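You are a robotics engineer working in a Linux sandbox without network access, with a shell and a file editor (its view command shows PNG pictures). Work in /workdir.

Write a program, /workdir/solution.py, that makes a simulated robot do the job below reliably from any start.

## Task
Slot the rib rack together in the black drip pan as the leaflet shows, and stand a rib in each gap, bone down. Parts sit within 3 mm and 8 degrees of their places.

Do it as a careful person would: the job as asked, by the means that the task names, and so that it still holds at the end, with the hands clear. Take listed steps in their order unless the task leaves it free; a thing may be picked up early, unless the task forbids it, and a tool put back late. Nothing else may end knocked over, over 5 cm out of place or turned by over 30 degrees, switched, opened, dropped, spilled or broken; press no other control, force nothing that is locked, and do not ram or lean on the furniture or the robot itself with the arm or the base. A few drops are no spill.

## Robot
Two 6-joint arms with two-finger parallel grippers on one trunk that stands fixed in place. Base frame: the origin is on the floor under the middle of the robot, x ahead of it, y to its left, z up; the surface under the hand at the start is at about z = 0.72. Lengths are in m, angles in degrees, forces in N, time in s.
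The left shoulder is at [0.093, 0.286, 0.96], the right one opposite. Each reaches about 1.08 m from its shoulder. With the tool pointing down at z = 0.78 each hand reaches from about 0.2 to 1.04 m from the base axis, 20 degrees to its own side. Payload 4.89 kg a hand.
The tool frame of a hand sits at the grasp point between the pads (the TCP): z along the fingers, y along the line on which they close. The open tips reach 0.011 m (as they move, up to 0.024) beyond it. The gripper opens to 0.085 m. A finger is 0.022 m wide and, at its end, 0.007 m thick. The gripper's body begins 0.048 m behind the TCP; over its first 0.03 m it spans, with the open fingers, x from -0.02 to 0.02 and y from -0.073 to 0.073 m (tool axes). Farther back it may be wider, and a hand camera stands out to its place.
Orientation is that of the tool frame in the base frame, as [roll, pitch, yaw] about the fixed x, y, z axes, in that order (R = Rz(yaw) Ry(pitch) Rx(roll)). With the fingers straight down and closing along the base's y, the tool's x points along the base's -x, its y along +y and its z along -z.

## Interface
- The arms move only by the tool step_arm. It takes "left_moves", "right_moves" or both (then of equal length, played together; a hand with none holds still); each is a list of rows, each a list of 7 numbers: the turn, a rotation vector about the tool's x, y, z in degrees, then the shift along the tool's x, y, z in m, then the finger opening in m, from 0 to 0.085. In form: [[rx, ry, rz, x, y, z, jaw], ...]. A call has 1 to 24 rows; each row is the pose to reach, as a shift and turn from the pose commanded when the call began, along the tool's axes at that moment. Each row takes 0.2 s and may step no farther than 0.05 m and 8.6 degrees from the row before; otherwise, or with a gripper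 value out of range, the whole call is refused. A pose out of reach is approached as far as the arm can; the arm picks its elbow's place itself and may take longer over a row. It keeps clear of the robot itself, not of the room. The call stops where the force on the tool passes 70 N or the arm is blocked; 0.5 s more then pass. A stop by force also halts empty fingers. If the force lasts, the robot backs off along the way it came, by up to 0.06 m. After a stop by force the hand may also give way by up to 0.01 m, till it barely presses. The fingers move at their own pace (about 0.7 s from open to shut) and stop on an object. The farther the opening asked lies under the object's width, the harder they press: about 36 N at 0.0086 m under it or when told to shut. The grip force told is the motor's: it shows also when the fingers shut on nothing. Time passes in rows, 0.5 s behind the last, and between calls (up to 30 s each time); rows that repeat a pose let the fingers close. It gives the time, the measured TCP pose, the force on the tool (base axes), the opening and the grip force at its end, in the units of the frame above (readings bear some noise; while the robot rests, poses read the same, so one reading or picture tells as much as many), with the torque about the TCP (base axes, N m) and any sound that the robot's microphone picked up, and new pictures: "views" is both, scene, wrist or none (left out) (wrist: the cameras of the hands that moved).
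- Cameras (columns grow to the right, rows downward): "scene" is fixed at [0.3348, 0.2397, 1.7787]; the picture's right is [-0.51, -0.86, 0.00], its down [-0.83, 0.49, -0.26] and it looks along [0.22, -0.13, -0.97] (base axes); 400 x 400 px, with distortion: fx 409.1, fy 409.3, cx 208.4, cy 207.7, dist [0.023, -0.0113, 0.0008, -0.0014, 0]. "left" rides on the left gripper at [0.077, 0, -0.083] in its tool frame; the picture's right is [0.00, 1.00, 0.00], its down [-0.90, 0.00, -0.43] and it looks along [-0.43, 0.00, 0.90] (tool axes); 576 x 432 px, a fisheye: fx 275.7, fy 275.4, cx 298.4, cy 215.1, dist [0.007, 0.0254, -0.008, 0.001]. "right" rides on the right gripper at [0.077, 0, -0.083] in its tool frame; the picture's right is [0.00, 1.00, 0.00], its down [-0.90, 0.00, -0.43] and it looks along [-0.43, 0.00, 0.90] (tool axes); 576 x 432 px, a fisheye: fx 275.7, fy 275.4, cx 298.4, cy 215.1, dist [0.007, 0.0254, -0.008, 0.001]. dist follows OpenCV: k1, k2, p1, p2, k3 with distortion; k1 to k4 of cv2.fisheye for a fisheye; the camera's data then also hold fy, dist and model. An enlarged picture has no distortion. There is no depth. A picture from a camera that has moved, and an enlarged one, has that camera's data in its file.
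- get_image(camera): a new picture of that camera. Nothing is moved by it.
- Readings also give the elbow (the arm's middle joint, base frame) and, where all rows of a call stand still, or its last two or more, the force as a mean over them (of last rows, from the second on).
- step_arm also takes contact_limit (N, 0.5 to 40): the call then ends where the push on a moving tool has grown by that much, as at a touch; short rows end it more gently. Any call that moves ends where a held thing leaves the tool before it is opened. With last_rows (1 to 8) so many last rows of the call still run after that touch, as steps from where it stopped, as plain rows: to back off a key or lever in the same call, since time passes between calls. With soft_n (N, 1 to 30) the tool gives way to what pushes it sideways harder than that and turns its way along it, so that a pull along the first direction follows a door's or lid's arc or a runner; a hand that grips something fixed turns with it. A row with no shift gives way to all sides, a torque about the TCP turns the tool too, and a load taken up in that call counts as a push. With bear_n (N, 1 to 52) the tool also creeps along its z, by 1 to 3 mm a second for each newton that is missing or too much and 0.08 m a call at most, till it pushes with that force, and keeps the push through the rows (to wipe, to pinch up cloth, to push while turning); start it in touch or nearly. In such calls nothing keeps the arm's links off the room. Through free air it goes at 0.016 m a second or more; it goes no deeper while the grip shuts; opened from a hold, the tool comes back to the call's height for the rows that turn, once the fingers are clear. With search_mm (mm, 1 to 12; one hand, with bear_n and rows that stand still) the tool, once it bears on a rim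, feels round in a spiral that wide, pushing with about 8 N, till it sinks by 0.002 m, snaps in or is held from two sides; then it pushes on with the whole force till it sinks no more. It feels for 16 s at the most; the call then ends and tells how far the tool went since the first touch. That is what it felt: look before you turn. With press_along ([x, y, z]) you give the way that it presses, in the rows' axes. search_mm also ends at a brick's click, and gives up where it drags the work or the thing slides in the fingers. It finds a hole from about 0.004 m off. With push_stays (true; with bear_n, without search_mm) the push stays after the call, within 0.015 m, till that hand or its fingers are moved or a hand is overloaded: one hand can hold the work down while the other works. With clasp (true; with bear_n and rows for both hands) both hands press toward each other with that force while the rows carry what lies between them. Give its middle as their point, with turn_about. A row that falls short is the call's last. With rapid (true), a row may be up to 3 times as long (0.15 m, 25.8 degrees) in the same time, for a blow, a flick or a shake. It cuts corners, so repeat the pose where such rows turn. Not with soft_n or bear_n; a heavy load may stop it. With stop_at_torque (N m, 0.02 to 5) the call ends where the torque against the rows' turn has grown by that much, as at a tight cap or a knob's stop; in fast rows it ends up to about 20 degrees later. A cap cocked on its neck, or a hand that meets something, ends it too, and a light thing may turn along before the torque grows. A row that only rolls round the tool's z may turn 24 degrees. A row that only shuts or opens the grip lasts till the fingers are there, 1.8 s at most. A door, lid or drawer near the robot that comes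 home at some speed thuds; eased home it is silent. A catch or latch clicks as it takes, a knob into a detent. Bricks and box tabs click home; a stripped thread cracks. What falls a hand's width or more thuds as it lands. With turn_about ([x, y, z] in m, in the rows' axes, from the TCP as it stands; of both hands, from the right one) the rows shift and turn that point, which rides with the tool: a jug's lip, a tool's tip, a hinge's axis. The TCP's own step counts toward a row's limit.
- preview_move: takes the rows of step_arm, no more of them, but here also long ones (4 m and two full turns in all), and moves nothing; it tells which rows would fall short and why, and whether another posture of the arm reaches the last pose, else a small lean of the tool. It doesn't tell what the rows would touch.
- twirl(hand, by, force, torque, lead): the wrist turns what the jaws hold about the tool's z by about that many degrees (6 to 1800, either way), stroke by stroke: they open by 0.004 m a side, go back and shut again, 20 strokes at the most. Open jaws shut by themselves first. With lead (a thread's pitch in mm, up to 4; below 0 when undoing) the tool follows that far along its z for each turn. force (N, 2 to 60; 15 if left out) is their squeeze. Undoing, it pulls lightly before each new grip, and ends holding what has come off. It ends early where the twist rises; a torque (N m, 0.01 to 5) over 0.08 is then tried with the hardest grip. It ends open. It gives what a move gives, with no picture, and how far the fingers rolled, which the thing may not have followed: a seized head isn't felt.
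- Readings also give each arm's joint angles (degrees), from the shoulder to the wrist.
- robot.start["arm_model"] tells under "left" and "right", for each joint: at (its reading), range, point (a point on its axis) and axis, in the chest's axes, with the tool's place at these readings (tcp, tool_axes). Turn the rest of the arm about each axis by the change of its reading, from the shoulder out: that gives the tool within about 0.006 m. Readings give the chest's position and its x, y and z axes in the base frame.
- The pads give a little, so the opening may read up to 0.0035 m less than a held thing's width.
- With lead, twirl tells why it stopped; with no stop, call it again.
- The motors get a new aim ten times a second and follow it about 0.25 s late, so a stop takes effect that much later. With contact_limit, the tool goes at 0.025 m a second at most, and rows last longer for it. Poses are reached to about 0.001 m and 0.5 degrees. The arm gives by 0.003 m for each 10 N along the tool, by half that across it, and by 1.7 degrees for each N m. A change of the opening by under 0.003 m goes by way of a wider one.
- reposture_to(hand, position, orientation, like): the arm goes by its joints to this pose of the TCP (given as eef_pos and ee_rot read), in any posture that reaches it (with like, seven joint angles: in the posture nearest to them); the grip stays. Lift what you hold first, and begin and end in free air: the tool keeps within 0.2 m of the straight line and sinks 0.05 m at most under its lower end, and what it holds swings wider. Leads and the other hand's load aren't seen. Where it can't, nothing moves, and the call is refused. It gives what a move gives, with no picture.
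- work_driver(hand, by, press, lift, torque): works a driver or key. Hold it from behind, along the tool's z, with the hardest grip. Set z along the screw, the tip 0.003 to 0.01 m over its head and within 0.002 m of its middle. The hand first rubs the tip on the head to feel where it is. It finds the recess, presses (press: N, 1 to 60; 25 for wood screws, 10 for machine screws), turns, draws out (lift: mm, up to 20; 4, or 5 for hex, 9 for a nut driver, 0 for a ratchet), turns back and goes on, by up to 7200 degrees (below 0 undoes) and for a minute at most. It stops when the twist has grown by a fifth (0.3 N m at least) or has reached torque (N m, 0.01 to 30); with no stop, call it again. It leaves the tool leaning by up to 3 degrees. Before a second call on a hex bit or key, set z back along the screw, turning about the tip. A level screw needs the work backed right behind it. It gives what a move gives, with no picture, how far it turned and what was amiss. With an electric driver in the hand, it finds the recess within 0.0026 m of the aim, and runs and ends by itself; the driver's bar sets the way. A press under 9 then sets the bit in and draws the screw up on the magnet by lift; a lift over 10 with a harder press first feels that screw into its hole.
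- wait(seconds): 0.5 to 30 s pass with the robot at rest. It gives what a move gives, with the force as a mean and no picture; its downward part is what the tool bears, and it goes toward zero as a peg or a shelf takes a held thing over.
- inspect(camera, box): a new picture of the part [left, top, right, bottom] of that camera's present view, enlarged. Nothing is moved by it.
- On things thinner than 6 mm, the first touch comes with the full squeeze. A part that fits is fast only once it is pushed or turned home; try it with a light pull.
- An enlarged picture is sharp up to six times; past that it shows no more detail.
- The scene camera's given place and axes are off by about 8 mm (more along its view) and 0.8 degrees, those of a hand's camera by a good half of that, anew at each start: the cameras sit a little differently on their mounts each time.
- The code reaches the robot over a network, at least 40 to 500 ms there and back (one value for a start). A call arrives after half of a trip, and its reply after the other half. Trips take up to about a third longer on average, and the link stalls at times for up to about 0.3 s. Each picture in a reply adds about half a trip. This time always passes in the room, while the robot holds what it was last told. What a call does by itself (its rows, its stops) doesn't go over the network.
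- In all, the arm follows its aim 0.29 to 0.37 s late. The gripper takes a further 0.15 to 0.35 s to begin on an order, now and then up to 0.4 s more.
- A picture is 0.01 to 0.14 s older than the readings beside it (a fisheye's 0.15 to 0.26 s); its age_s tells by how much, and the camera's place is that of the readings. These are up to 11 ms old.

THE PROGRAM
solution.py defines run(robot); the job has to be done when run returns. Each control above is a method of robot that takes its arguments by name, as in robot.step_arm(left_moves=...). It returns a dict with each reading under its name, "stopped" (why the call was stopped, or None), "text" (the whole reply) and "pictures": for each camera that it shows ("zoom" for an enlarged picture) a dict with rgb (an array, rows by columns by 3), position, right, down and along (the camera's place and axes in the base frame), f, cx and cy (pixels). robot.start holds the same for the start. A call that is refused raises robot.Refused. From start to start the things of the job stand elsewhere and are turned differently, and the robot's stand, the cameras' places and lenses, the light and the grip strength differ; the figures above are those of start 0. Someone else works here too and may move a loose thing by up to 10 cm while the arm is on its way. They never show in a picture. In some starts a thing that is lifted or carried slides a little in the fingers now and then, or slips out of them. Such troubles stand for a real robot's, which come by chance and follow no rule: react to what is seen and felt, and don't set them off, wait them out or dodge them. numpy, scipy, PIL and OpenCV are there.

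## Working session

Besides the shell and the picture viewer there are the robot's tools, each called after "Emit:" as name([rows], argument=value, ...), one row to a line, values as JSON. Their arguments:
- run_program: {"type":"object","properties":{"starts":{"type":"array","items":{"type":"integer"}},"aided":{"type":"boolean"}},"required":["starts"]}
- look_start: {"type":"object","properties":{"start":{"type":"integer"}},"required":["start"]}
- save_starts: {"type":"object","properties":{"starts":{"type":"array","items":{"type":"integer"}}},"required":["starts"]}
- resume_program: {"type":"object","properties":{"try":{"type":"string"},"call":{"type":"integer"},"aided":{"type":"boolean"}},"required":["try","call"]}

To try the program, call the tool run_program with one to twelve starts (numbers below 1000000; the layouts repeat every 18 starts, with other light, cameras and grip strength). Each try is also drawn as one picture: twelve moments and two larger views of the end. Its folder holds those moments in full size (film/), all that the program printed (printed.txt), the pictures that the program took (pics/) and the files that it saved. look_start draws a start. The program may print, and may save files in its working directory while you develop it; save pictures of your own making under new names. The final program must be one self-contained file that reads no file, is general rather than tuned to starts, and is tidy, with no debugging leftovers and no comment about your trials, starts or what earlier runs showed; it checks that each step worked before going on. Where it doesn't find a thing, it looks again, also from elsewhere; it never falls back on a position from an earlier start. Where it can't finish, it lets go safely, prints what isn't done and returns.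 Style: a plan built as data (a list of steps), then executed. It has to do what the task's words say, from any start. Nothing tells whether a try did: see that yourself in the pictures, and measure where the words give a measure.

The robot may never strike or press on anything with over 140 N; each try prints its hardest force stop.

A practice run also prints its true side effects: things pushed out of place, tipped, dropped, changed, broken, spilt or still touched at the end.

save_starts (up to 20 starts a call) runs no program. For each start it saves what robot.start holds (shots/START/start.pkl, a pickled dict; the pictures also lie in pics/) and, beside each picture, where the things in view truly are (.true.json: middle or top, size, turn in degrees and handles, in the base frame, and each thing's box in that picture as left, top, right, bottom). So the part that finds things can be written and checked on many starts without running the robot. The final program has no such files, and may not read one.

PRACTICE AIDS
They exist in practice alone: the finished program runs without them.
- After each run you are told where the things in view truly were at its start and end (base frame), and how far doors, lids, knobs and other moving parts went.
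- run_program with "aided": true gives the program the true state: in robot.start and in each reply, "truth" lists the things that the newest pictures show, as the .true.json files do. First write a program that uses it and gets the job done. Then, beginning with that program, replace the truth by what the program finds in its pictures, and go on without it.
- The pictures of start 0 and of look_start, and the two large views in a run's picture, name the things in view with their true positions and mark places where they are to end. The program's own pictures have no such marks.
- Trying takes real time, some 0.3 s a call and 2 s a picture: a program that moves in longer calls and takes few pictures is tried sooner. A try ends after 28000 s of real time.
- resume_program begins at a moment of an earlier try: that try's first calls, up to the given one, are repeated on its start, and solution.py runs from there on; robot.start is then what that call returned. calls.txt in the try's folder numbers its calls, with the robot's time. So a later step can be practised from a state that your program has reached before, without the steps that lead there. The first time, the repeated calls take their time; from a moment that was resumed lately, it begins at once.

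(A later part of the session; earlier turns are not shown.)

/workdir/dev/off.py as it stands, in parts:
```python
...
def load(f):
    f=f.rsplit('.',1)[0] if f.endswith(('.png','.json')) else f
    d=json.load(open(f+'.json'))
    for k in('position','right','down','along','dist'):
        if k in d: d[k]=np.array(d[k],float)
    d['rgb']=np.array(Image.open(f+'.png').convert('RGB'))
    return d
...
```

```bash
cd /workdir && cat > dev/lg.py <<'E'
import pickle,sys,glob,numpy as np
np.set_printoptions(suppress=True,precision=4,linewidth=200)
def L(d): return pickle.load(open(glob.glob(f'/workdir/runs/{d}*')[0]+'/log.pkl','rb'))
def side(e): return 'left' if 'left_moves' in e.get('kw',{}) or e.get('kw',{}).get('camera')=='left' else 'right'
if __name__=='__main__':
    log=L(sys.argv[1]); a,b=(int(sys.argv[2]),int(sys.argv[3])) if len(sys.argv)>3 else (0,-1)
    kind=sys.argv[4] if len(sys.argv)>4 else None; last={}
    for e in log:
        if 'note' in e:
            n=e['note']
            if b<0 or a<=e['call']<=b: print(e['call'],round(e['clock']),*[(np.round(x[:3,3],4) if getattr(x,'shape',0)==(4,4) else round(float(x),4) if isinstance(x,float) else x) for x in n][:6])
            continue
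        if e['notes'] or (e.get('stopped') and 'as much as' not in e['stopped']): print('  !!',e['call'],e.get('clock'),[s for s in e['stack'] if s not in('play','move','g','call')][:3],e['notes'],(e.get('stopped') or '')[:90])
        if a<=e['call']<=b:
            s=side(e); st=[x for x in e['stack'] if x not in('play','move','g','call','run')][:2]
            if s+'_eef_pos' in e: print(e['call'],e['clock'],s[0],*st,e[s+'_eef_pos'],e[s+'_ee_rot'],'w',e[s+'_width'],'F',e[s+'_force'],'STOP' if e['stopped'] else '',end=' ')
            else: print(e['call'],'pic',s[0],*st,end=' ')
            if kind:
                now={tuple(t['centre'])+(t['yaw'],t['tilt']) for t in e['truth'] if kind in t['name']}
                print(*[x for x in now if x not in last],end=''); last.update(dict.fromkeys(now))
            print()
E
python3 dev/lg.py 013 | cut -c1-150; python3 dev/lg.py 013 288 301 beef | cut -c1-220
```

```text
40 67 take rail left [0.775 0.209 0.746] [-0.0001  0.      0.027 ]
46 78 lower rail 1 in its clips 0.0013
51 88 feel_height rail 1 in its clips 0.0001
65 107 take rail left [0.772 0.244 0.746] [-0.0031  0.      0.0299]
71 117 lower rail 2 in its clips 0.0003
76 128 feel_height rail 2 in its clips 0.0001
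91 151 take divider right [0.692 0.271 0.76 ] [-0.0022  0.      0.0298]
97 160 lower divider 1 across the rails 0.011
102 171 feel_height divider 1 across the rails -0.0003
112 194 slide_nearer [0.789  0.2812 0.76  ]
125 218 take divider right [0.782 0.284 0.76 ] [-0.0063  0.      0.0303]
131 228 lower divider 2 across the rails 0.0076
136 239 feel_height divider 2 across the rails -0.0001
150 256 take divider right [0.687 0.307 0.76 ] [-0.0055  0.      0.0311]
156 266 lower divider 3 across the rails 0.0
161 277 feel_height divider 3 across the rails -0.0001
171 304 slide_nearer [0.6798 0.3042 0.76  ]
183 323 take divider left [0.683 0.309 0.76 ] [-0.0061  0.      0.0303]
189 333 lower divider 4 across the rails 0.0001
194 344 feel_height divider 4 across the rails -0.0001
208 362 take divider left [0.683 0.342 0.76 ] [-0.0058  0.      0.0303]
214 373 lower divider 5 across the rails 0.0003
219 384 feel_height divider 5 across the rails 0.0
232 405 take rib right [ 0.569 -0.327  0.746] [-0.0008  0.      0.032 ]
238 416 lower a rib in gap 1 0.003
252 437 take rib right [ 0.727 -0.294  0.75 ] [-0.0003  0.      0.0322]
258 448 lower a rib in gap 2 0.0
272 468 take rib right [ 0.946 -0.226  0.746] [-0.0007  0.      0.0323]
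278 480 lower a rib in gap 3 0.0017
292 501 take rib right [ 0.867 -0.302  0.75 ] [0.0006 0.     0.0322]
298 512 lower a rib in gap 4 0.0
288 495.6 r take stand_rib [0.8663, -0.3014, 0.7823] [-180.0, 0.0, -94.8] w 0.0599 F [-0.6, 0.3, -0.5]  (0.867, -0.302, 0.75, -95.0, 0) (0.76, 0.076, 0.786, 0.0, 0) (0.76, 0.021, 0.786, 180.0, 0) (0.761, -0.031, 0.786, 1
289 497.2 r set_jaw take [0.8664, -0.3013, 0.7822] [-180.0, 0.0, -95.3] w 0.0379 F [-0.1, 0.7, -0.8]  (0.866, -0.302, 0.75, -95.0, 0)
290 pic r look take 
291 499.1 r take stand_rib [0.8671, -0.3016, 0.8016] [-180.0, 0.0, -95.3] w 0.0379 F [-0.2, 0.2, -2.1]  (0.867, -0.303, 0.769, -95.0, 0)
292 500.7 r travel carry [0.8681, -0.3016, 0.8937] [-180.0, 0.0, -95.3] w 0.0379 F [-0.5, -0.4, -1.7]  (0.868, -0.303, 0.861, -95.0, 0)
292 501 take rib right [ 0.867 -0.302  0.75 ] [0.0006 0.     0.0322]
293 504.8 r travel carry [0.7593, -0.091, 0.8929] [-180.0, 0.0, -179.8] w 0.0379 F [0.7, 0.8, -2.6]  (0.758, -0.091, 0.86, -180.0, 0)
294 pic r look check_pan 
295 506.7 r travel carry [0.7604, -0.0906, 0.8662] [-180.0, 0.0, -179.8] w 0.0379 F [-0.5, -0.1, -2.9]  (0.759, -0.091, 0.834, -180.0, 0)
296 pic r look check_pan 
297 508.1 r lower stand_rib [0.7603, -0.0908, 0.8626] [-180.0, 0.0, -179.8] w 0.0379 F [0.5, -0.4, -2.5]  (0.759, -0.091, 0.83, -180.0, 0)
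298 512.2 r lower stand_rib [0.7611, -0.0892, 0.8182] [-180.0, 0.0, -179.8] w 0.0379 F [-0.3, -0.9, -0.9]  (0.76, -0.089, 0.786, -180.0, 0)
298 512 lower a rib in gap 4 0.0
299 513.6 r set_jaw let_go [0.7609, -0.0891, 0.8172] [-180.0, 0.0, -179.8] w 0.0425 F [0.0, -0.3, 0.5]  
300 515.4 r let_go stand_rib [0.7607, -0.0891, 0.8531] [-180.0, 0.1, -179.8] w 0.0425 F [-0.1, -0.9, -0.3]  
301 517.6 r stand_rib <module> [0.7594, -0.0888, 0.9024] [-180.0, 0.1, -179.8] w 0.085 F [-0.6, 0.7, 0.0]  
```

```bash
cd /workdir && python3 dev/lg.py 013 272 281 beef | cut -c1-200; python3 dev/lg.py 013 95 101 divider | cut -c1-200;  python3 dev/lg.py 013 107 112 divider | cut -c1-200; python3 dev/lg.py 013 129 133 divider | cut -c1-200
```

```text
272 468.3 r travel carry [0.9441, -0.2266, 0.8921] [-172.1, 0.0, -90.1] w 0.0386 F [0.9, -0.3, -1.8]  (0.947, -0.226, 0.86, -90.0, 0) (0.867, -0.302, 0.75, -95.0, 0) (0.76, 0.076, 0.786, 0.0, 0) (0.76
272 468 take rib right [ 0.946 -0.226  0.746] [-0.0007  0.      0.0323]
273 472.4 r travel carry [0.7593, -0.0336, 0.8933] [-179.8, -0.1, -179.8] w 0.0386 F [0.7, -0.4, -2.3]  (0.76, -0.032, 0.861, -180.0, 8)
274 pic r look check_pan 
275 474.2 r travel carry [0.7583, -0.0343, 0.8667] [179.8, -0.1, 179.7] w 0.0386 F [0.3, -0.4, -2.5]  (0.759, -0.032, 0.835, 180.0, 8)
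276 pic r look check_pan 
277 475.6 r lower stand_rib [0.7582, -0.0344, 0.862] [179.8, -0.1, 179.8] w 0.0386 F [0.1, 0.0, -2.1]  (0.759, -0.032, 0.83, 180.0, 8)
278 479.5 r lower stand_rib [0.76, -0.0339, 0.82] [179.9, -0.1, 179.8] w 0.0386 F [-0.3, -0.6, 4.3]  (0.761, -0.032, 0.788, 180.0, 8)
278 480 lower a rib in gap 3 0.0017
279 481.6 r set_jaw let_go [0.76, -0.0337, 0.8203] [179.8, -0.1, 179.8] w 0.043 F [0.4, 1.0, 0.3]  (0.761, -0.031, 0.786, 180.0, 0)
280 483.2 r let_go stand_rib [0.7582, -0.0347, 0.8536] [179.9, -0.1, 179.8] w 0.043 F [-0.9, -0.4, -0.2]  
281 485.4 r stand_rib <module> [0.7578, -0.0343, 0.9032] [179.8, -0.1, -179.8] w 0.0849 F [0.2, 0.0, -0.8]  
95 pic r look check_pan (0.84, 0.321, 0.76, 6.0, 0) (0.689, 0.306, 0.76, 6.0, 0) (0.759, 0.104, 0.807, 0.0, 0) (0.685, 0.341, 0.76, 6.0, 0) (0.844, 0.287, 0.76, 6.0, 0)
96 157.1 r lower fit_plate [0.7577, 0.1038, 0.832] [179.9, 14.9, -179.8] w 0.003 F [-0.1, -0.6, -1.6]  (0.76, 0.104, 0.802, 0.0, 0)
97 160.2 r lower fit_plate [0.7583, 0.1026, 0.8028] [179.9, 14.8, -179.8] w 0.003 F [-1.0, -0.1, -0.4] STOP (0.761, 0.103, 0.773, 0.0, 0)
97 160 lower divider 1 across the rails 0.011
98 161.7 r set_jaw let_go [0.7584, 0.1026, 0.8029] [179.9, 14.8, -179.8] w 0.012 F [0.0, 0.4, -0.2]  (0.76, 0.103, 0.762, 0.0, 0)
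99 163.4 r let_go fit_plate [0.7586, 0.1025, 0.8387] [179.9, 14.8, -179.8] w 0.012 F [-0.2, -0.7, 0.9]  
100 165.4 r feel_height fit_plate [0.7601, 0.1032, 0.8478] [179.8, 0.2, 179.9] w 0.0 F [-0.2, 0.0, -0.1]  
101 168.9 r feel_height fit_plate [0.76, 0.1028, 0.8176] [-179.7, -0.1, 179.9] w 0.0 F [-0.1, -1.0, 1.1] STOP 
107 184.3 l travel slide_nearer [0.9191, 0.2857, 0.8598] [179.8, -27.8, 71.4] w 0.0002 F [0.5, -0.5, 0.3]  (0.84, 0.321, 0.76, 6.0, 0) (0.689, 0.306, 0.76, 6.0, 0) (0.685, 0.341, 0.76, 6.0, 0) (0.76, 
108 pic l look slide_nearer 
109 185.8 l slide_nearer fit_plate [0.92, 0.2862, 0.8238] [179.8, -27.8, 71.4] w 0.0002 F [0.3, 0.7, -0.8]  
110 188.5 l slide_nearer fit_plate [0.9203, 0.2851, 0.7787] [179.8, -27.8, 71.4] w 0.0002 F [-0.4, 0.2, 0.4]  
111 192.4 l slide_nearer fit_plate [0.8551, 0.2784, 0.7806] [179.8, -28.0, 71.2] w 0.0002 F [-0.6, -0.4, -0.8] STOP (0.687, 0.306, 0.76, 6.0, 0) (0.838, 0.322, 0.76, 6.0, 0) (0.683, 0.341, 0.76, 6.0, 
112 194.1 l slide_nearer fit_plate [0.8616, 0.2781, 0.8584] [179.8, -28.0, 71.2] w 0.0002 F [-0.6, -0.5, 0.8]  
112 194 slide_nearer [0.789  0.2812 0.76  ]
129 pic r look check_pan (0.762, 0.047, 0.799, 0.0, 3) (0.687, 0.307, 0.76, 6.0, 0) (0.76, 0.103, 0.762, 0.0, 0) (0.683, 0.341, 0.76, 6.0, 0) (0.838, 0.323, 0.76, 6.0, 0)
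130 224.4 r lower fit_plate [0.7533, 0.0477, 0.8325] [-179.8, 38.3, 179.9] w 0.0024 F [-0.4, 0.1, -1.5]  (0.761, 0.047, 0.795, 0.0, 3)
131 227.9 r lower fit_plate [0.7533, 0.048, 0.7999] [179.8, 38.2, 179.7] w 0.0024 F [0.4, -0.1, -1.4] STOP (0.76, 0.048, 0.763, 0.0, 0)
131 228 lower divider 2 across the rails 0.0076
132 229.4 r set_jaw let_go [0.7533, 0.0481, 0.8004] [179.8, 38.2, 179.7] w 0.0121 F [0.9, 0.8, 0.2]  (0.76, 0.048, 0.762, 0.0, 0)
133 230.9 r let_go fit_plate [0.7534, 0.0482, 0.8355] [179.8, 38.1, 179.7] w 0.0121 F [0.0, 0.2, -0.3]  
```

Emit:
run_program(starts=[36,41,43,45,48,50,53], aided=true)

```text
start 36: the program ran to its end; ended at 456 s after 294 calls; force stops 0; side effects: none; picture: runs/014_start36/film.png
truly, at the start (base frame, m): long slotted rail middle [0.68, 0.251, 0.746], turned 2.0 degrees; long slotted rail middle [0.678, 0.286, 0.746], turned 2.0 degrees; divider plate middle [0.601, 0.318, 0.76], turned 2.0 degrees; divider plate middle [0.753, 0.324, 0.76], turned 2.0 degrees; divider plate middle [0.6, 0.353, 0.76], turned 2.0 degrees; divider plate middle [0.752, 0.359, 0.76], turned 2.0 degrees; divider plate middle [0.598, 0.388, 0.76], turned 2.0 degrees; rubbed beef rib middle [0.6, -0.238, 0.75], turned -92.0 degrees; rubbed beef rib middle [0.67, -0.243, 0.75], turned -97.0 degrees; rubbed beef rib middle [0.74, -0.248, 0.75], turned -93.0 degrees; rubbed beef rib middle [0.809, -0.253, 0.75], turned -96.0 degrees; white rib tray middle [0.705, -0.245, 0.727], turned -94.0 degrees; glaze cup middle [0.63, -0.396, 0.735], turned -90.0 degrees; grooved plate stand middle [0.677, 0.321, 0.73], turned -88.0 degrees; slaw cup middle [0.75, -0.396, 0.735], turned -90.0 degrees; black drip pan middle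 [0.71, 0.043, 0.732], turned -90.0 degrees
truly, at the end (base frame, m): long slotted rail middle [0.745, 0.043, 0.742], turned 90.0 degrees; long slotted rail middle [0.675, 0.043, 0.742], turned 90.0 degrees; divider plate middle [0.711, 0.153, 0.762], turned 0.0 degrees; divider plate middle [0.71, 0.098, 0.762], turned 0.0 degrees; divider plate middle [0.71, 0.043, 0.762], turned 0.0 degrees; divider plate middle [0.711, -0.012, 0.762], turned 0.0 degrees; divider plate middle [0.71, -0.067, 0.762], turned 0.0 degrees; rubbed beef rib middle [0.711, 0.129, 0.786], turned -180.0 degrees; rubbed beef rib middle [0.711, 0.073, 0.786], turned -179.0 degrees; rubbed beef rib middle [0.71, 0.016, 0.786], turned 180.0 degrees; rubbed beef rib middle [0.709, -0.04, 0.786], turned -180.0 degrees; brown takeaway box left lid wing middle [0.577, -0.593, 0.721], turned to 0.0 degrees (shut 90.0, open 0.0); brown takeaway box left back ear middle [0.567, -0.705, 0.721], turned to 0.0 degrees (shut 90.0, open 0.0); glaze cup middle [0.63, -0.396, 0.735], turned -90.0 degrees; brown takeaway box lid middle [0.69, -0.596, 0.721], turned to 0.0 degrees (shut 90.0, open 0.0); brown takeaway box lid flap middle [0.69, -0.493, 0.721], turned to 0.0 degrees (shut 90.0, open 0.0)
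truly, parts that move: brown takeaway box lid flap turns from 90 (shut) to 0 (open) degrees: 0 at the start, 0 to 0 on the way, 0 at the end; brown takeaway box left lid wing turns from 90 (shut) to 0 (open) degrees: 0 at the start, 0 to 0 on the way, 0 at the end; brown takeaway box left back ear turns from 90 (shut) to 0 (open) degrees: 0 at the start, 0 to 0 on the way, 0 at the end; brown takeaway box lid turns from 90 (shut) to 0 (open) degrees: 0 at the start, 0 to 0 on the way, 0 at the end; brown takeaway box left side turns from 90 (shut) to 0 (open) degrees: 0 at the start, 0 to 0 on the way, 0 at the end

start 41: the program ran to its end; ended at 403 s after 285 calls; force stops 0; side effects: none; picture: runs/014_start41/film.png
truly, at the start (base frame, m): long slotted rail middle [0.754, 0.141, 0.746], turned 1.0 degrees; long slotted rail middle [0.753, 0.176, 0.746], turned 1.0 degrees; divider plate middle [0.677, 0.21, 0.76], turned 1.0 degrees; divider plate middle [0.829, 0.213, 0.76], turned 1.0 degrees; divider plate middle [0.676, 0.245, 0.76], turned 1.0 degrees; divider plate middle [0.828, 0.248, 0.76], turned 1.0 degrees; divider plate middle [0.675, 0.28, 0.76], turned 1.0 degrees; rubbed beef rib middle [0.668, -0.338, 0.75], turned -85.0 degrees; rubbed beef rib middle [1.002, -0.261, 0.746], turned 125.0 degrees; rubbed beef rib middle [0.772, -0.349, 0.75], turned -87.0 degrees; rubbed beef rib middle [0.842, -0.346, 0.75], turned -90.0 degrees; white rib tray middle [0.737, -0.35, 0.727], turned -88.0 degrees; black drip pan middle [0.76, -0.057, 0.732], turned -90.0 degrees; grooved plate stand middle [0.753, 0.211, 0.73], turned -89.0 degrees; glaze cup middle [0.68, -0.496, 0.735], turned -90.0 degrees; slaw cup middle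 [0.8, -0.496, 0.735], turned -90.0 degrees
truly, at the end (base frame, m): long slotted rail middle [0.795, -0.057, 0.742], turned 90.0 degrees; long slotted rail middle [0.725, -0.057, 0.742], turned 90.0 degrees; divider plate middle [0.76, 0.053, 0.762], turned 0.0 degrees; divider plate middle [0.76, -0.001, 0.762], turned 0.0 degrees; divider plate middle [0.761, -0.057, 0.762], turned 0.0 degrees; divider plate middle [0.76, -0.111, 0.762], turned 0.0 degrees; divider plate middle [0.76, -0.167, 0.762], turned 0.0 degrees; rubbed beef rib middle [0.76, 0.026, 0.786], turned 0.0 degrees; rubbed beef rib middle [0.76, -0.027, 0.786], turned -180.0 degrees; rubbed beef rib middle [0.76, -0.084, 0.786], turned 0.0 degrees; rubbed beef rib middle [0.759, -0.138, 0.786], turned 0.0 degrees; glaze cup middle [0.68, -0.496, 0.735], turned -90.0 degrees; brown takeaway box left lid wing middle [0.627, -0.693, 0.721], turned to 0.0 degrees (shut 90.0, open 0.0)
truly, parts that move: brown takeaway box lid flap turns from 90 (shut) to 0 (open) degrees: 0 at the start, 0 to 0 on the way, 0 at the end; brown takeaway box left lid wing turns from 90 (shut) to 0 (open) degrees: 0 at the start, 0 to 0 on the way, 0 at the end

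start 43: the program ran to its end; ended at 430 s after 287 calls; force stops 0; side effects: none; picture: runs/014_start43/film.png
truly, at the start (base frame, m): long slotted rail middle [0.713, 0.29, 0.746], turned 1.0 degrees; long slotted rail middle [0.713, 0.325, 0.746], turned 1.0 degrees; divider plate middle [0.636, 0.359, 0.76], turned 1.0 degrees; divider plate middle [0.788, 0.362, 0.76], turned 1.0 degrees; divider plate middle [0.635, 0.394, 0.76], turned 1.0 degrees; divider plate middle [0.787, 0.397, 0.76], turned 1.0 degrees; divider plate middle [0.635, 0.429, 0.76], turned 1.0 degrees; rubbed beef rib middle [0.677, -0.202, 0.75], turned -87.0 degrees; rubbed beef rib middle [0.747, -0.201, 0.75], turned -92.0 degrees; rubbed beef rib middle [0.817, -0.2, 0.75], turned -88.0 degrees; rubbed beef rib middle [0.911, -0.208, 0.75], turned -85.0 degrees; grooved plate stand middle [0.712, 0.36, 0.73], turned -89.0 degrees; glaze cup middle [0.68, -0.346, 0.735], turned -90.0 degrees; white rib tray middle [0.782, -0.201, 0.727], turned -89.0 degrees; black drip pan middle [0.76, 0.093, 0.732], turned -90.0 degrees; slaw cup middle [0.8, -0.346, 0.735], turned -90.0 degrees
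truly, at the end (base frame, m): long slotted rail middle [0.795, 0.093, 0.742], turned 90.0 degrees; long slotted rail middle [0.725, 0.093, 0.742], turned 90.0 degrees; divider plate middle [0.76, 0.203, 0.762], turned 0.0 degrees; divider plate middle [0.76, 0.148, 0.762], turned 0.0 degrees; divider plate middle [0.76, 0.093, 0.762], turned 0.0 degrees; divider plate middle [0.76, 0.038, 0.762], turned 0.0 degrees; divider plate middle [0.76, -0.017, 0.762], turned 0.0 degrees; rubbed beef rib middle [0.761, 0.176, 0.786], turned 0.0 degrees; rubbed beef rib middle [0.76, 0.121, 0.786], turned 180.0 degrees; rubbed beef rib middle [0.76, 0.066, 0.786], turned 0.0 degrees; rubbed beef rib middle [0.76, 0.01, 0.786], turned 0.0 degrees; brown takeaway box left lid wing middle [0.627, -0.543, 0.721], turned to 0.0 degrees (shut 90.0, open 0.0); brown takeaway box left back ear middle [0.617, -0.655, 0.721], turned to 0.0 degrees (shut 90.0, open 0.0); brown takeaway box left side middle [0.617, -0.768, 0.721], turned to 0.0 degrees (shut 90.0, open 0.0)
truly, parts that move: brown takeaway box lid flap turns from 90 (shut) to 0 (open) degrees: 0 at the start, 0 to 0 on the way, 0 at the end; brown takeaway box left lid wing turns from 90 (shut) to 0 (open) degrees: 0 at the start, 0 to 0 on the way, 0 at the end; brown takeaway box left back ear turns from 90 (shut) to 0 (open) degrees: 0 at the start, 0 to 0 on the way, 0 at the end; brown takeaway box left side turns from 90 (shut) to 0 (open) degrees: 0 at the start, 0 to 0 on the way, 0 at the end

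start 45: the program ran to its end; ended at 422 s after 285 calls; force stops 0; side effects: none; picture: runs/014_start45/film.png
truly, at the start (base frame, m): long slotted rail middle [0.722, -0.011, 0.746], turned 2.0 degrees; long slotted rail middle [0.721, 0.024, 0.746], turned 2.0 degrees; divider plate middle [0.643, 0.055, 0.76], turned 2.0 degrees; divider plate middle [0.795, 0.062, 0.76], turned 2.0 degrees; divider plate middle [0.642, 0.09, 0.76], turned 2.0 degrees; divider plate middle [0.794, 0.097, 0.76], turned 2.0 degrees; divider plate middle [0.64, 0.125, 0.76], turned 2.0 degrees; rubbed beef rib middle [0.626, -0.498, 0.75], turned -87.0 degrees; rubbed beef rib middle [0.589, -0.25, 0.746], turned -76.0 degrees; rubbed beef rib middle [0.721, -0.477, 0.75], turned -72.0 degrees; rubbed beef rib middle [0.946, -0.381, 0.746], turned 96.0 degrees; white rib tray middle [0.731, -0.497, 0.727], turned -89.0 degrees; grooved plate stand middle [0.719, 0.059, 0.73], turned -88.0 degrees; black drip pan middle [0.76, -0.207, 0.732], turned -90.0 degrees; glaze cup middle [0.68, -0.646, 0.735], turned -90.0 degrees
truly, at the end (base frame, m): long slotted rail middle [0.795, -0.207, 0.742], turned 90.0 degrees; long slotted rail middle [0.725, -0.207, 0.742], turned 90.0 degrees; divider plate middle [0.76, -0.097, 0.762], turned 0.0 degrees; divider plate middle [0.76, -0.152, 0.762], turned 0.0 degrees; divider plate middle [0.76, -0.207, 0.762], turned 0.0 degrees; divider plate middle [0.761, -0.262, 0.762], turned 0.0 degrees; divider plate middle [0.761, -0.317, 0.762], turned 0.0 degrees; rubbed beef rib middle [0.761, -0.122, 0.786], turned 0.0 degrees; rubbed beef rib middle [0.76, -0.179, 0.786], turned 0.0 degrees; rubbed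 beef rib middle [0.761, -0.233, 0.786], turned 0.0 degrees; rubbed beef rib middle [0.76, -0.29, 0.786], turned 180.0 degrees; glaze cup middle [0.68, -0.646, 0.735], turned -90.0 degrees
truly, parts that move: brown takeaway box lid flap turns from 90 (shut) to 0 (open) degrees: 0 at the start, 0 to 0 on the way, 0 at the end

start 48: the program ran to its end; ended at 215 s after 131 calls; force stops 0; side effects: none; picture: runs/014_start48/film.png
truly, at the start (base frame, m): long slotted rail middle [0.812, 0.207, 0.746], turned -2.0 degrees; long slotted rail middle [0.813, 0.242, 0.746], turned -2.0 degrees; divider plate middle [0.738, 0.279, 0.76], turned -2.0 degrees; divider plate middle [0.89, 0.274, 0.76], turned -2.0 degrees; divider plate middle [0.739, 0.314, 0.76], turned -2.0 degrees; divider plate middle [0.891, 0.309, 0.76], turned -2.0 degrees; divider plate middle [0.74, 0.349, 0.76], turned -2.0 degrees; rubbed beef rib middle [0.645, -0.292, 0.75], turned -88.0 degrees; rubbed beef rib middle [0.73, -0.286, 0.75], turned 99.0 degrees; rubbed beef rib middle [0.943, -0.175, 0.746], turned -2.0 degrees; rubbed beef rib middle [0.855, -0.292, 0.75], turned -92.0 degrees; grooved plate stand middle [0.814, 0.277, 0.73], turned -92.0 degrees; black drip pan middle [0.76, -0.007, 0.732], turned -90.0 degrees; white rib tray middle [0.75, -0.292, 0.727], turned -90.0 degrees
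truly, at the end (base frame, m): long slotted rail middle [0.795, -0.007, 0.742], turned 90.0 degrees; long slotted rail middle [0.725, -0.007, 0.742], turned 90.0 degrees; divider plate middle [0.761, 0.103, 0.762], turned 0.0 degrees; divider plate middle [0.733, 0.25, 0.742], turned -2.0 degrees; divider plate middle [0.737, 0.316, 0.76], turned -2.0 degrees; divider plate middle [0.889, 0.311, 0.76], turned -2.0 degrees; divider plate middle [0.738, 0.351, 0.76], turned -2.0 degrees; rubbed beef rib middle [0.645, -0.292, 0.75], turned -88.0 degrees; rubbed beef rib middle [0.73, -0.286, 0.75], turned 99.0 degrees; rubbed beef rib middle [0.943, -0.175, 0.746], turned -2.0 degrees; rubbed beef rib middle [0.855, -0.292, 0.75], turned -92.0 degrees; grooved plate stand middle [0.812, 0.279, 0.73], turned -92.0 degrees; black drip pan middle [0.76, -0.007, 0.732], turned -90.0 degrees; rib rack leaflet middle [1.084, 0.086, 0.853], turned -91.0 degrees
truly, parts that move: brown takeaway box lid flap turns from 90 (shut) to 0 (open) degrees: 0 at the start, 0 to 0 on the way, 0 at the end; brown takeaway box left lid wing turns from 90 (shut) to 0 (open) degrees: 0 at the start, 0 to 0 on the way, 0 at the end; brown takeaway box left back ear turns from 90 (shut) to 0 (open) degrees: 0 at the start, 0 to 0 on the way, 0 at the end
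d(tool, lift_to_carry(thing.pose, thing.kind)))
    ~~~~~~~~~~^^^^^^^^^^^^^^^^^^^^^^^^^^^^^^^^^^^^^^^^^^^^^^^^^^^^^^^^^^^
  File "solution.py", line 550, in carry
    raise Dropped
<run_path>.Dropped

start 50: the program ran to its end; ended at 306 s after 202 calls; force stops 0; side effects: none; picture: runs/014_start50/film.png
truly, at the start (base frame, m): long slotted rail middle [0.706, 0.202, 0.746], turned -4.0 degrees; long slotted rail middle [0.709, 0.237, 0.746], turned -4.0 degrees; divider plate middle [0.635, 0.277, 0.76], turned -4.0 degrees; divider plate middle [0.787, 0.266, 0.76], turned -4.0 degrees; divider plate middle [0.638, 0.312, 0.76], turned -4.0 degrees; divider plate middle [0.79, 0.301, 0.76], turned -4.0 degrees; divider plate middle [0.641, 0.347, 0.76], turned -4.0 degrees; rubbed beef rib middle [0.627, -0.296, 0.75], turned -88.0 degrees; rubbed beef rib middle [0.77, -0.302, 0.75], turned 23.0 degrees; rubbed beef rib middle [0.929, 0.049, 0.746], turned 73.0 degrees; rubbed beef rib middle [0.959, -0.281, 0.746], turned 109.0 degrees; white rib tray middle [0.732, -0.296, 0.727], turned -90.0 degrees; glaze cup middle [0.68, -0.446, 0.735], turned -90.0 degrees; grooved plate stand middle [0.711, 0.271, 0.73], turned -94.0 degrees; black drip pan middle [0.76, -0.007, 0.732], turned -90.0 degrees; slaw cup middle [0.8, -0.446, 0.735], turned -90.0 degrees
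truly, at the end (base frame, m): long slotted rail middle [0.795, -0.007, 0.742], turned 90.0 degrees; long slotted rail middle [0.725, -0.007, 0.742], turned 90.0 degrees; divider plate middle [0.76, 0.103, 0.762], turned 0.0 degrees; divider plate middle [0.76, 0.047, 0.762], turned 0.0 degrees; divider plate middle [0.76, -0.007, 0.762], turned 0.0 degrees; divider plate middle [0.759, -0.062, 0.762], turned 0.0 degrees; divider plate middle [0.625, 0.265, 0.742], turned -2.0 degrees; rubbed beef rib middle [0.627, -0.296, 0.75], turned -88.0 degrees; rubbed beef rib middle [0.77, -0.302, 0.75], turned 23.0 degrees; rubbed beef rib middle [0.929, 0.049, 0.746], turned 73.0 degrees; rubbed beef rib middle [0.959, -0.281, 0.746], turned 109.0 degrees; grooved plate stand middle [0.711, 0.272, 0.73], turned -94.0 degrees; black drip pan middle [0.76, -0.007, 0.732], turned -90.0 degrees; brown takeaway box left lid wing middle [0.627, -0.643, 0.721], turned to 0.0 degrees (shut 90.0, open 0.0); glaze cup middle [0.68, -0.446, 0.735], turned -90.0 degrees; brown takeaway box left back ear middle [0.617, -0.755, 0.721], turned to 0.0 degrees (shut 90.0, open 0.0)
truly, parts that move: brown takeaway box lid flap turns from 90 (shut) to 0 (open) degrees: 0 at the start, 0 to 0 on the way, 0 at the end; brown takeaway box left lid wing turns from 90 (shut) to 0 (open) degrees: 0 at the start, 0 to 0 on the way, 0 at the end; brown takeaway box left back ear turns from 90 (shut) to 0 (open) degrees: 0 at the start, 0 to 0 on the way, 0 at the end
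lf.seat(step) @ hand.held, height), settle=2)
    ~~~~~~~~~~^^^^^^^^^^^^^^^^^^^^^^^^^^^^^^^^^^^^^^^^^^^^^^^^^^^^^^^^^^^^^
  File "solution.py", line 550, in carry
    raise Dropped
<run_path>.Dropped

start 53: the program ran to its end; ended at 487 s after 296 calls; force stops 0; side effects: none; picture: runs/014_start53/film.png
truly, at the start (base frame, m): long slotted rail middle [0.716, 0.207, 0.746], turned -3.0 degrees; long slotted rail middle [0.718, 0.242, 0.746], turned -3.0 degrees; divider plate middle [0.644, 0.281, 0.76], turned -3.0 degrees; divider plate middle [0.795, 0.272, 0.76], turned -3.0 degrees; divider plate middle [0.646, 0.316, 0.76], turned -3.0 degrees; divider plate middle [0.798, 0.307, 0.76], turned -3.0 degrees; divider plate middle [0.648, 0.351, 0.76], turned -3.0 degrees; rubbed beef rib middle [0.684, -0.316, 0.75], turned -101.0 degrees; rubbed beef rib middle [0.913, -0.062, 0.746], turned 101.0 degrees; rubbed beef rib middle [0.808, -0.305, 0.75], turned -88.0 degrees; rubbed beef rib middle [0.865, -0.315, 0.75], turned 95.0 degrees; grooved plate stand middle [0.72, 0.277, 0.73], turned -93.0 degrees; white rib tray middle [0.773, -0.306, 0.727], turned -89.0 degrees; black drip pan middle [0.76, -0.007, 0.732], turned -90.0 degrees; glaze cup middle [0.68, -0.446, 0.735], turned -90.0 degrees; slaw cup middle [0.8, -0.446, 0.735], turned -90.0 degrees
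truly, at the end (base frame, m): long slotted rail middle [0.795, -0.007, 0.742], turned 90.0 degrees; long slotted rail middle [0.725, -0.007, 0.742], turned 90.0 degrees; divider plate middle [0.76, 0.104, 0.762], turned 0.0 degrees; divider plate middle [0.761, 0.048, 0.762], turned 0.0 degrees; divider plate middle [0.76, -0.006, 0.762], turned 0.0 degrees; divider plate middle [0.76, -0.062, 0.762], turned 0.0 degrees; divider plate middle [0.76, -0.117, 0.762], turned 0.0 degrees; rubbed beef rib middle [0.762, 0.075, 0.786], turned 180.0 degrees; rubbed beef rib middle [0.76, 0.017, 0.786], turned 180.0 degrees; rubbed beef rib middle [0.761, -0.033, 0.79], turned 0.0 degrees; rubbed beef rib middle [0.76, -0.09, 0.786], turned 180.0 degrees; brown takeaway box left lid wing middle [0.627, -0.643, 0.721], turned to 0.0 degrees (shut 90.0, open 0.0); glaze cup middle [0.68, -0.446, 0.735], turned -90.0 degrees; brown takeaway box left back ear middle [0.617, -0.755, 0.721], turned to 0.0 degrees (shut 90.0, open 0.0)
truly, parts that move: brown takeaway box lid flap turns from 90 (shut) to 0 (open) degrees: 0 at the start, 0 to 0 on the way, 0 at the end; brown takeaway box left lid wing turns from 90 (shut) to 0 (open) degrees: 0 at the start, 0 to 0 on the way, 0 at the end; brown takeaway box left back ear turns from 90 (shut) to 0 (open) degrees: 0 at the start, 0 to 0 on the way, 0 at the end
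```

```bash
cd /workdir; python3 dev/lg.py 014_start48 | cut -c1-230 | tail -8; python3 dev/lg.py 014_start48 124 131 divider | cut -c1-190 | tail -9; python3 dev/lg.py 014_start50 | cut -c1-230 | tail -4;  python3 dev/lg.py 014_start50 196 203 divider | cut -c1-190| tail -8; for s in 36 41 43 45 53; do python3 dev/lg.py 014_start$s | grep -E '!!|lower|feel' | awk '{ if ($1=="!!") print; else printf "%s ", $NF}' | cut -c1-330; echo; done
```

```text
           ~^^^^^^^^
  File "solution.py", line 540, in take
    self.carry(hand, raised(tool, lift_to_carry(thing.pose, thing.kind)))
    ~~~~~~~~~~^^^^^^^^^^^^^^^^^^^^^^^^^^^^^^^^^^^^^^^^^^^^^^^^^^^^^^^^^^^
  File "solution.py", line 550, in carry
    raise Dropped
<run_path>.Dropped

    try: r=f(*a,**k)
           ~^^^^^^^^
  File "solution.py", line 540, in take
    self.carry(hand, raised(tool, lift_to_carry(thing.pose, thing.kind)))
    ~~~~~~~~~~^^^^^^^^^^^^^^^^^^^^^^^^^^^^^^^^^^^^^^^^^^^^^^^^^^^^^^^^^^^
  File "solution.py", line 550, in carry
    raise Dropped
<run_path>.Dropped

  File "solution.py", line 550, in carry
    raise Dropped
<run_path>.Dropped

           ~^^^^^^^^
  File "solution.py", line 555, in lower
    self.carry(hand, raised(self.seat(step) @ hand.held, height), settle=2)
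    ~~~~~~~~~~^^^^^^^^^^^^^^^^^^^^^^^^^^^^^^^^^^^^^^^^^^^^^^^^^^^^^^^^^^^^^
  File "solution.py", line 550, in carry
    raise Dropped
<run_path>.Dropped

-0.0001 -0.0001 0.0 0.0 0.0004 -0.0001 0.0001 0.0 0.0001 0.0001 0.0003 -0.0001 -0.0002 -0.0001 0.0104 0.0034 -0.0002 0.0002 

0.0 -0.0001 0.0152 0.0 -0.0001 0.0001 0.004 0.0 0.0002 0.0 0.0 0.0 0.0 -0.0002 0.0004 0.0044 0.0 0.0033 

0.0001 -0.0002 -0.0002 -0.0001 0.0001 -0.0001 -0.0001 -0.0001 0.0002 -0.0001 -0.0001 0.0001 0.0 -0.0002 0.0053 0.0001 0.0001 0.0 

-0.0001 -0.0002 0.0001 0.0 0.0001 -0.0001 0.0002 -0.0002 -0.0003 -0.0002 0.0002 -0.0002 0.012 0.0 0.0006 0.0001 0.0 0.0001 

0.0004 0.0001 -0.0002 -0.0001 0.0 0.0 0.0 -0.0001 0.0003 0.0 0.0001 -0.0002 0.0 0.0 0.0 0.0018 0.031 0.0003 
```

```bash
cd /workdir && sed -i "s/            if b<0 or a<=e\['call'\]<=b: print(e\['call'\]/            if n[0]=='crash': n=(n[0],n[1][-120:].replace('\\\\n',' '))\n            if b<0 or a<=e['call']<=b: print(e['call']/" dev/lg.py; python3 dev/lg.py 014_start48 123 131 divider | cut -c1-260 | tail -11;  python3 dev/lg.py 014_start50 197 203 divider | cut -c1-260| tail -9; python3 dev/lg.py 014_start53 262 274 beef | cut -c1-170
```

```text
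123 pic r look take (0.738, 0.35, 0.76, -2.0, 0) (0.735, 0.283, 0.76, -2.0, 6) (0.889, 0.311, 0.76, -2.0, 0) (0.737, 0.315, 0.76, -2.0, 0) (0.761, 0.103, 0.762, 0.0, 0)
124 207.8 r take fit_plate [0.7312, 0.2848, 0.8314] [179.8, 30.1, 177.9] w 0.0165 F [-1.2, 0.2, 0.5]  
125 pic r look take 
126 208.9 r take fit_plate [0.7299, 0.2841, 0.8239] [179.8, 30.1, 177.9] w 0.0165 F [0.3, -0.4, 0.4]  
127 211.1 r take fit_plate [0.7298, 0.2836, 0.7918] [179.8, 30.1, 177.9] w 0.0165 F [0.1, 0.2, 0.9]  
128 212.6 r set_jaw take [0.73, 0.2826, 0.7916] [-179.9, 30.1, 178.1] w 0.0031 F [0.1, -3.1, -0.2]  (0.738, 0.351, 0.76, -2.0, 0) (0.737, 0.316, 0.76, -2.0, 0) (0.736, 0.282, 0.76, -2.0, 0)
129 pic r look take 
130 213.9 r take fit_plate [0.7289, 0.2843, 0.8102] [179.8, 30.0, 177.9] w 0.0028 F [0.1, -0.1, -1.2]  (0.734, 0.284, 0.778, -2.0, 0)
131 215.3 r travel carry [0.7294, 0.2828, 0.8968] [179.8, 30.1, 177.9] w 0.0 F [0.3, -0.2, -0.7]  (0.733, 0.25, 0.742, -2.0, 90)
131 215 take raised Dropped()
131 215 crash ^^^^^^^^^^^^^^^^^^^^^^^^^^^^^^^^^^^^^^^^^   File "solution.py", line 550, in carry     raise Dropped <run_path>.Dropped 
198 301.2 l set_jaw take [0.6388, 0.3475, 0.7894] [180.0, 15.1, 175.9] w 0.0025 F [0.2, -0.2, -0.5]  
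199 pic l look take 
200 302.6 l take fit_plate [0.6385, 0.3476, 0.81] [180.0, 15.1, 175.9] w 0.0025 F [-0.6, 0.0, -2.4]  (0.64, 0.347, 0.781, -4.0, 0)
201 304.0 l travel carry [0.6406, 0.3467, 0.8971] [180.0, 15.1, 175.9] w 0.0025 F [0.0, 0.0, -1.5]  (0.642, 0.347, 0.868, -4.0, 0)
201 304 take divider left [0.641 0.347 0.76 ] [-0.0022  0.      0.0294]
  !! 202 306.0 ['travel', 'carry', 'lower'] ['stopped in row 7 (left hand): the held thing left the tool; the commanded pose is now the measured one'] stopped in row 7 (left hand): the held thing left the tool; the commanded pose is now the 
202 306.0 l travel carry [0.5661, 0.1817, 0.8984] [179.9, 15.4, 176.4] w 0.0003 F [0.4, -0.3, 0.2] STOP (0.625, 0.265, 0.742, -2.0, 90)
202 306 lower raised Dropped()
202 306 crash ^^^^^^^^^^^^^^^^^^^^^^^^^^^^^^^^^^^^^^^^^   File "solution.py", line 550, in carry     raise Dropped <run_path>.Dropped 
262 434.0 r set_jaw take [0.8031, -0.3057, 0.7818] [155.0, 0.2, 91.9] w 0.0398 F [0.8, -0.4, 0.2]  (0.762, 0.075, 0.786, 180.0, 0) (0.865, -0.315, 0.75, 95.0, 0) (0.76, 0
263 pic r look take 
264 435.6 r take stand_rib [0.8026, -0.3048, 0.8008] [155.1, 0.2, 91.9] w 0.0389 F [-0.1, 0.7, -1.2]  (0.813, -0.304, 0.767, -88.0, 4)
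265 437.1 r travel carry [0.8035, -0.3063, 0.8919] [155.1, 0.2, 91.9] w 0.0389 F [1.0, -0.7, -2.3]  (0.814, -0.306, 0.858, -88.0, 4)
265 437 take rib right [ 0.808 -0.305  0.75 ] [0.0005 0.     0.0318]
266 441.1 r travel carry [0.7594, -0.0346, 0.8922] [179.7, 0.4, -180.0] w 0.0389 F [-0.1, -0.5, -2.8]  (0.76, -0.039, 0.857, 0.0, 20)
267 pic r look check_pan 
268 442.9 r travel carry [0.7588, -0.035, 0.8641] [179.7, 0.5, -180.0] w 0.0389 F [1.0, -0.4, -1.8]  (0.759, -0.039, 0.829, 0.0, 20)
269 pic r look check_pan 
270 444.2 r lower stand_rib [0.7595, -0.0339, 0.8607] [-179.8, 0.2, -180.0] w 0.0389 F [0.7, 0.1, -2.3]  (0.759, -0.038, 0.826, 0.0, 20)
271 446.4 r lower stand_rib [0.7603, -0.0338, 0.8488] [-179.9, 0.2, -180.0] w 0.0389 F [-0.7, -0.3, -1.2] STOP (0.76, -0.038, 0.814, 0.0, 20)
271 446 lower a rib in gap 3 0.031
272 447.8 r set_jaw let_go [0.7603, -0.0339, 0.8489] [-179.9, 0.2, -180.0] w 0.0434 F [0.0, -1.2, 0.6]  (0.761, -0.033, 0.79, 0.0, 40) (0.76, 0.017, 0.786, 180.0, 0)
273 449.3 r let_go stand_rib [0.7605, -0.0348, 0.8841] [-179.9, 0.2, -180.0] w 0.0434 F [0.3, -0.3, 0.3]  
274 451.6 r stand_rib <module> [0.7603, -0.0346, 0.935] [-179.9, 0.3, -180.0] w 0.0851 F [0.1, 0.3, 0.6]  
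```

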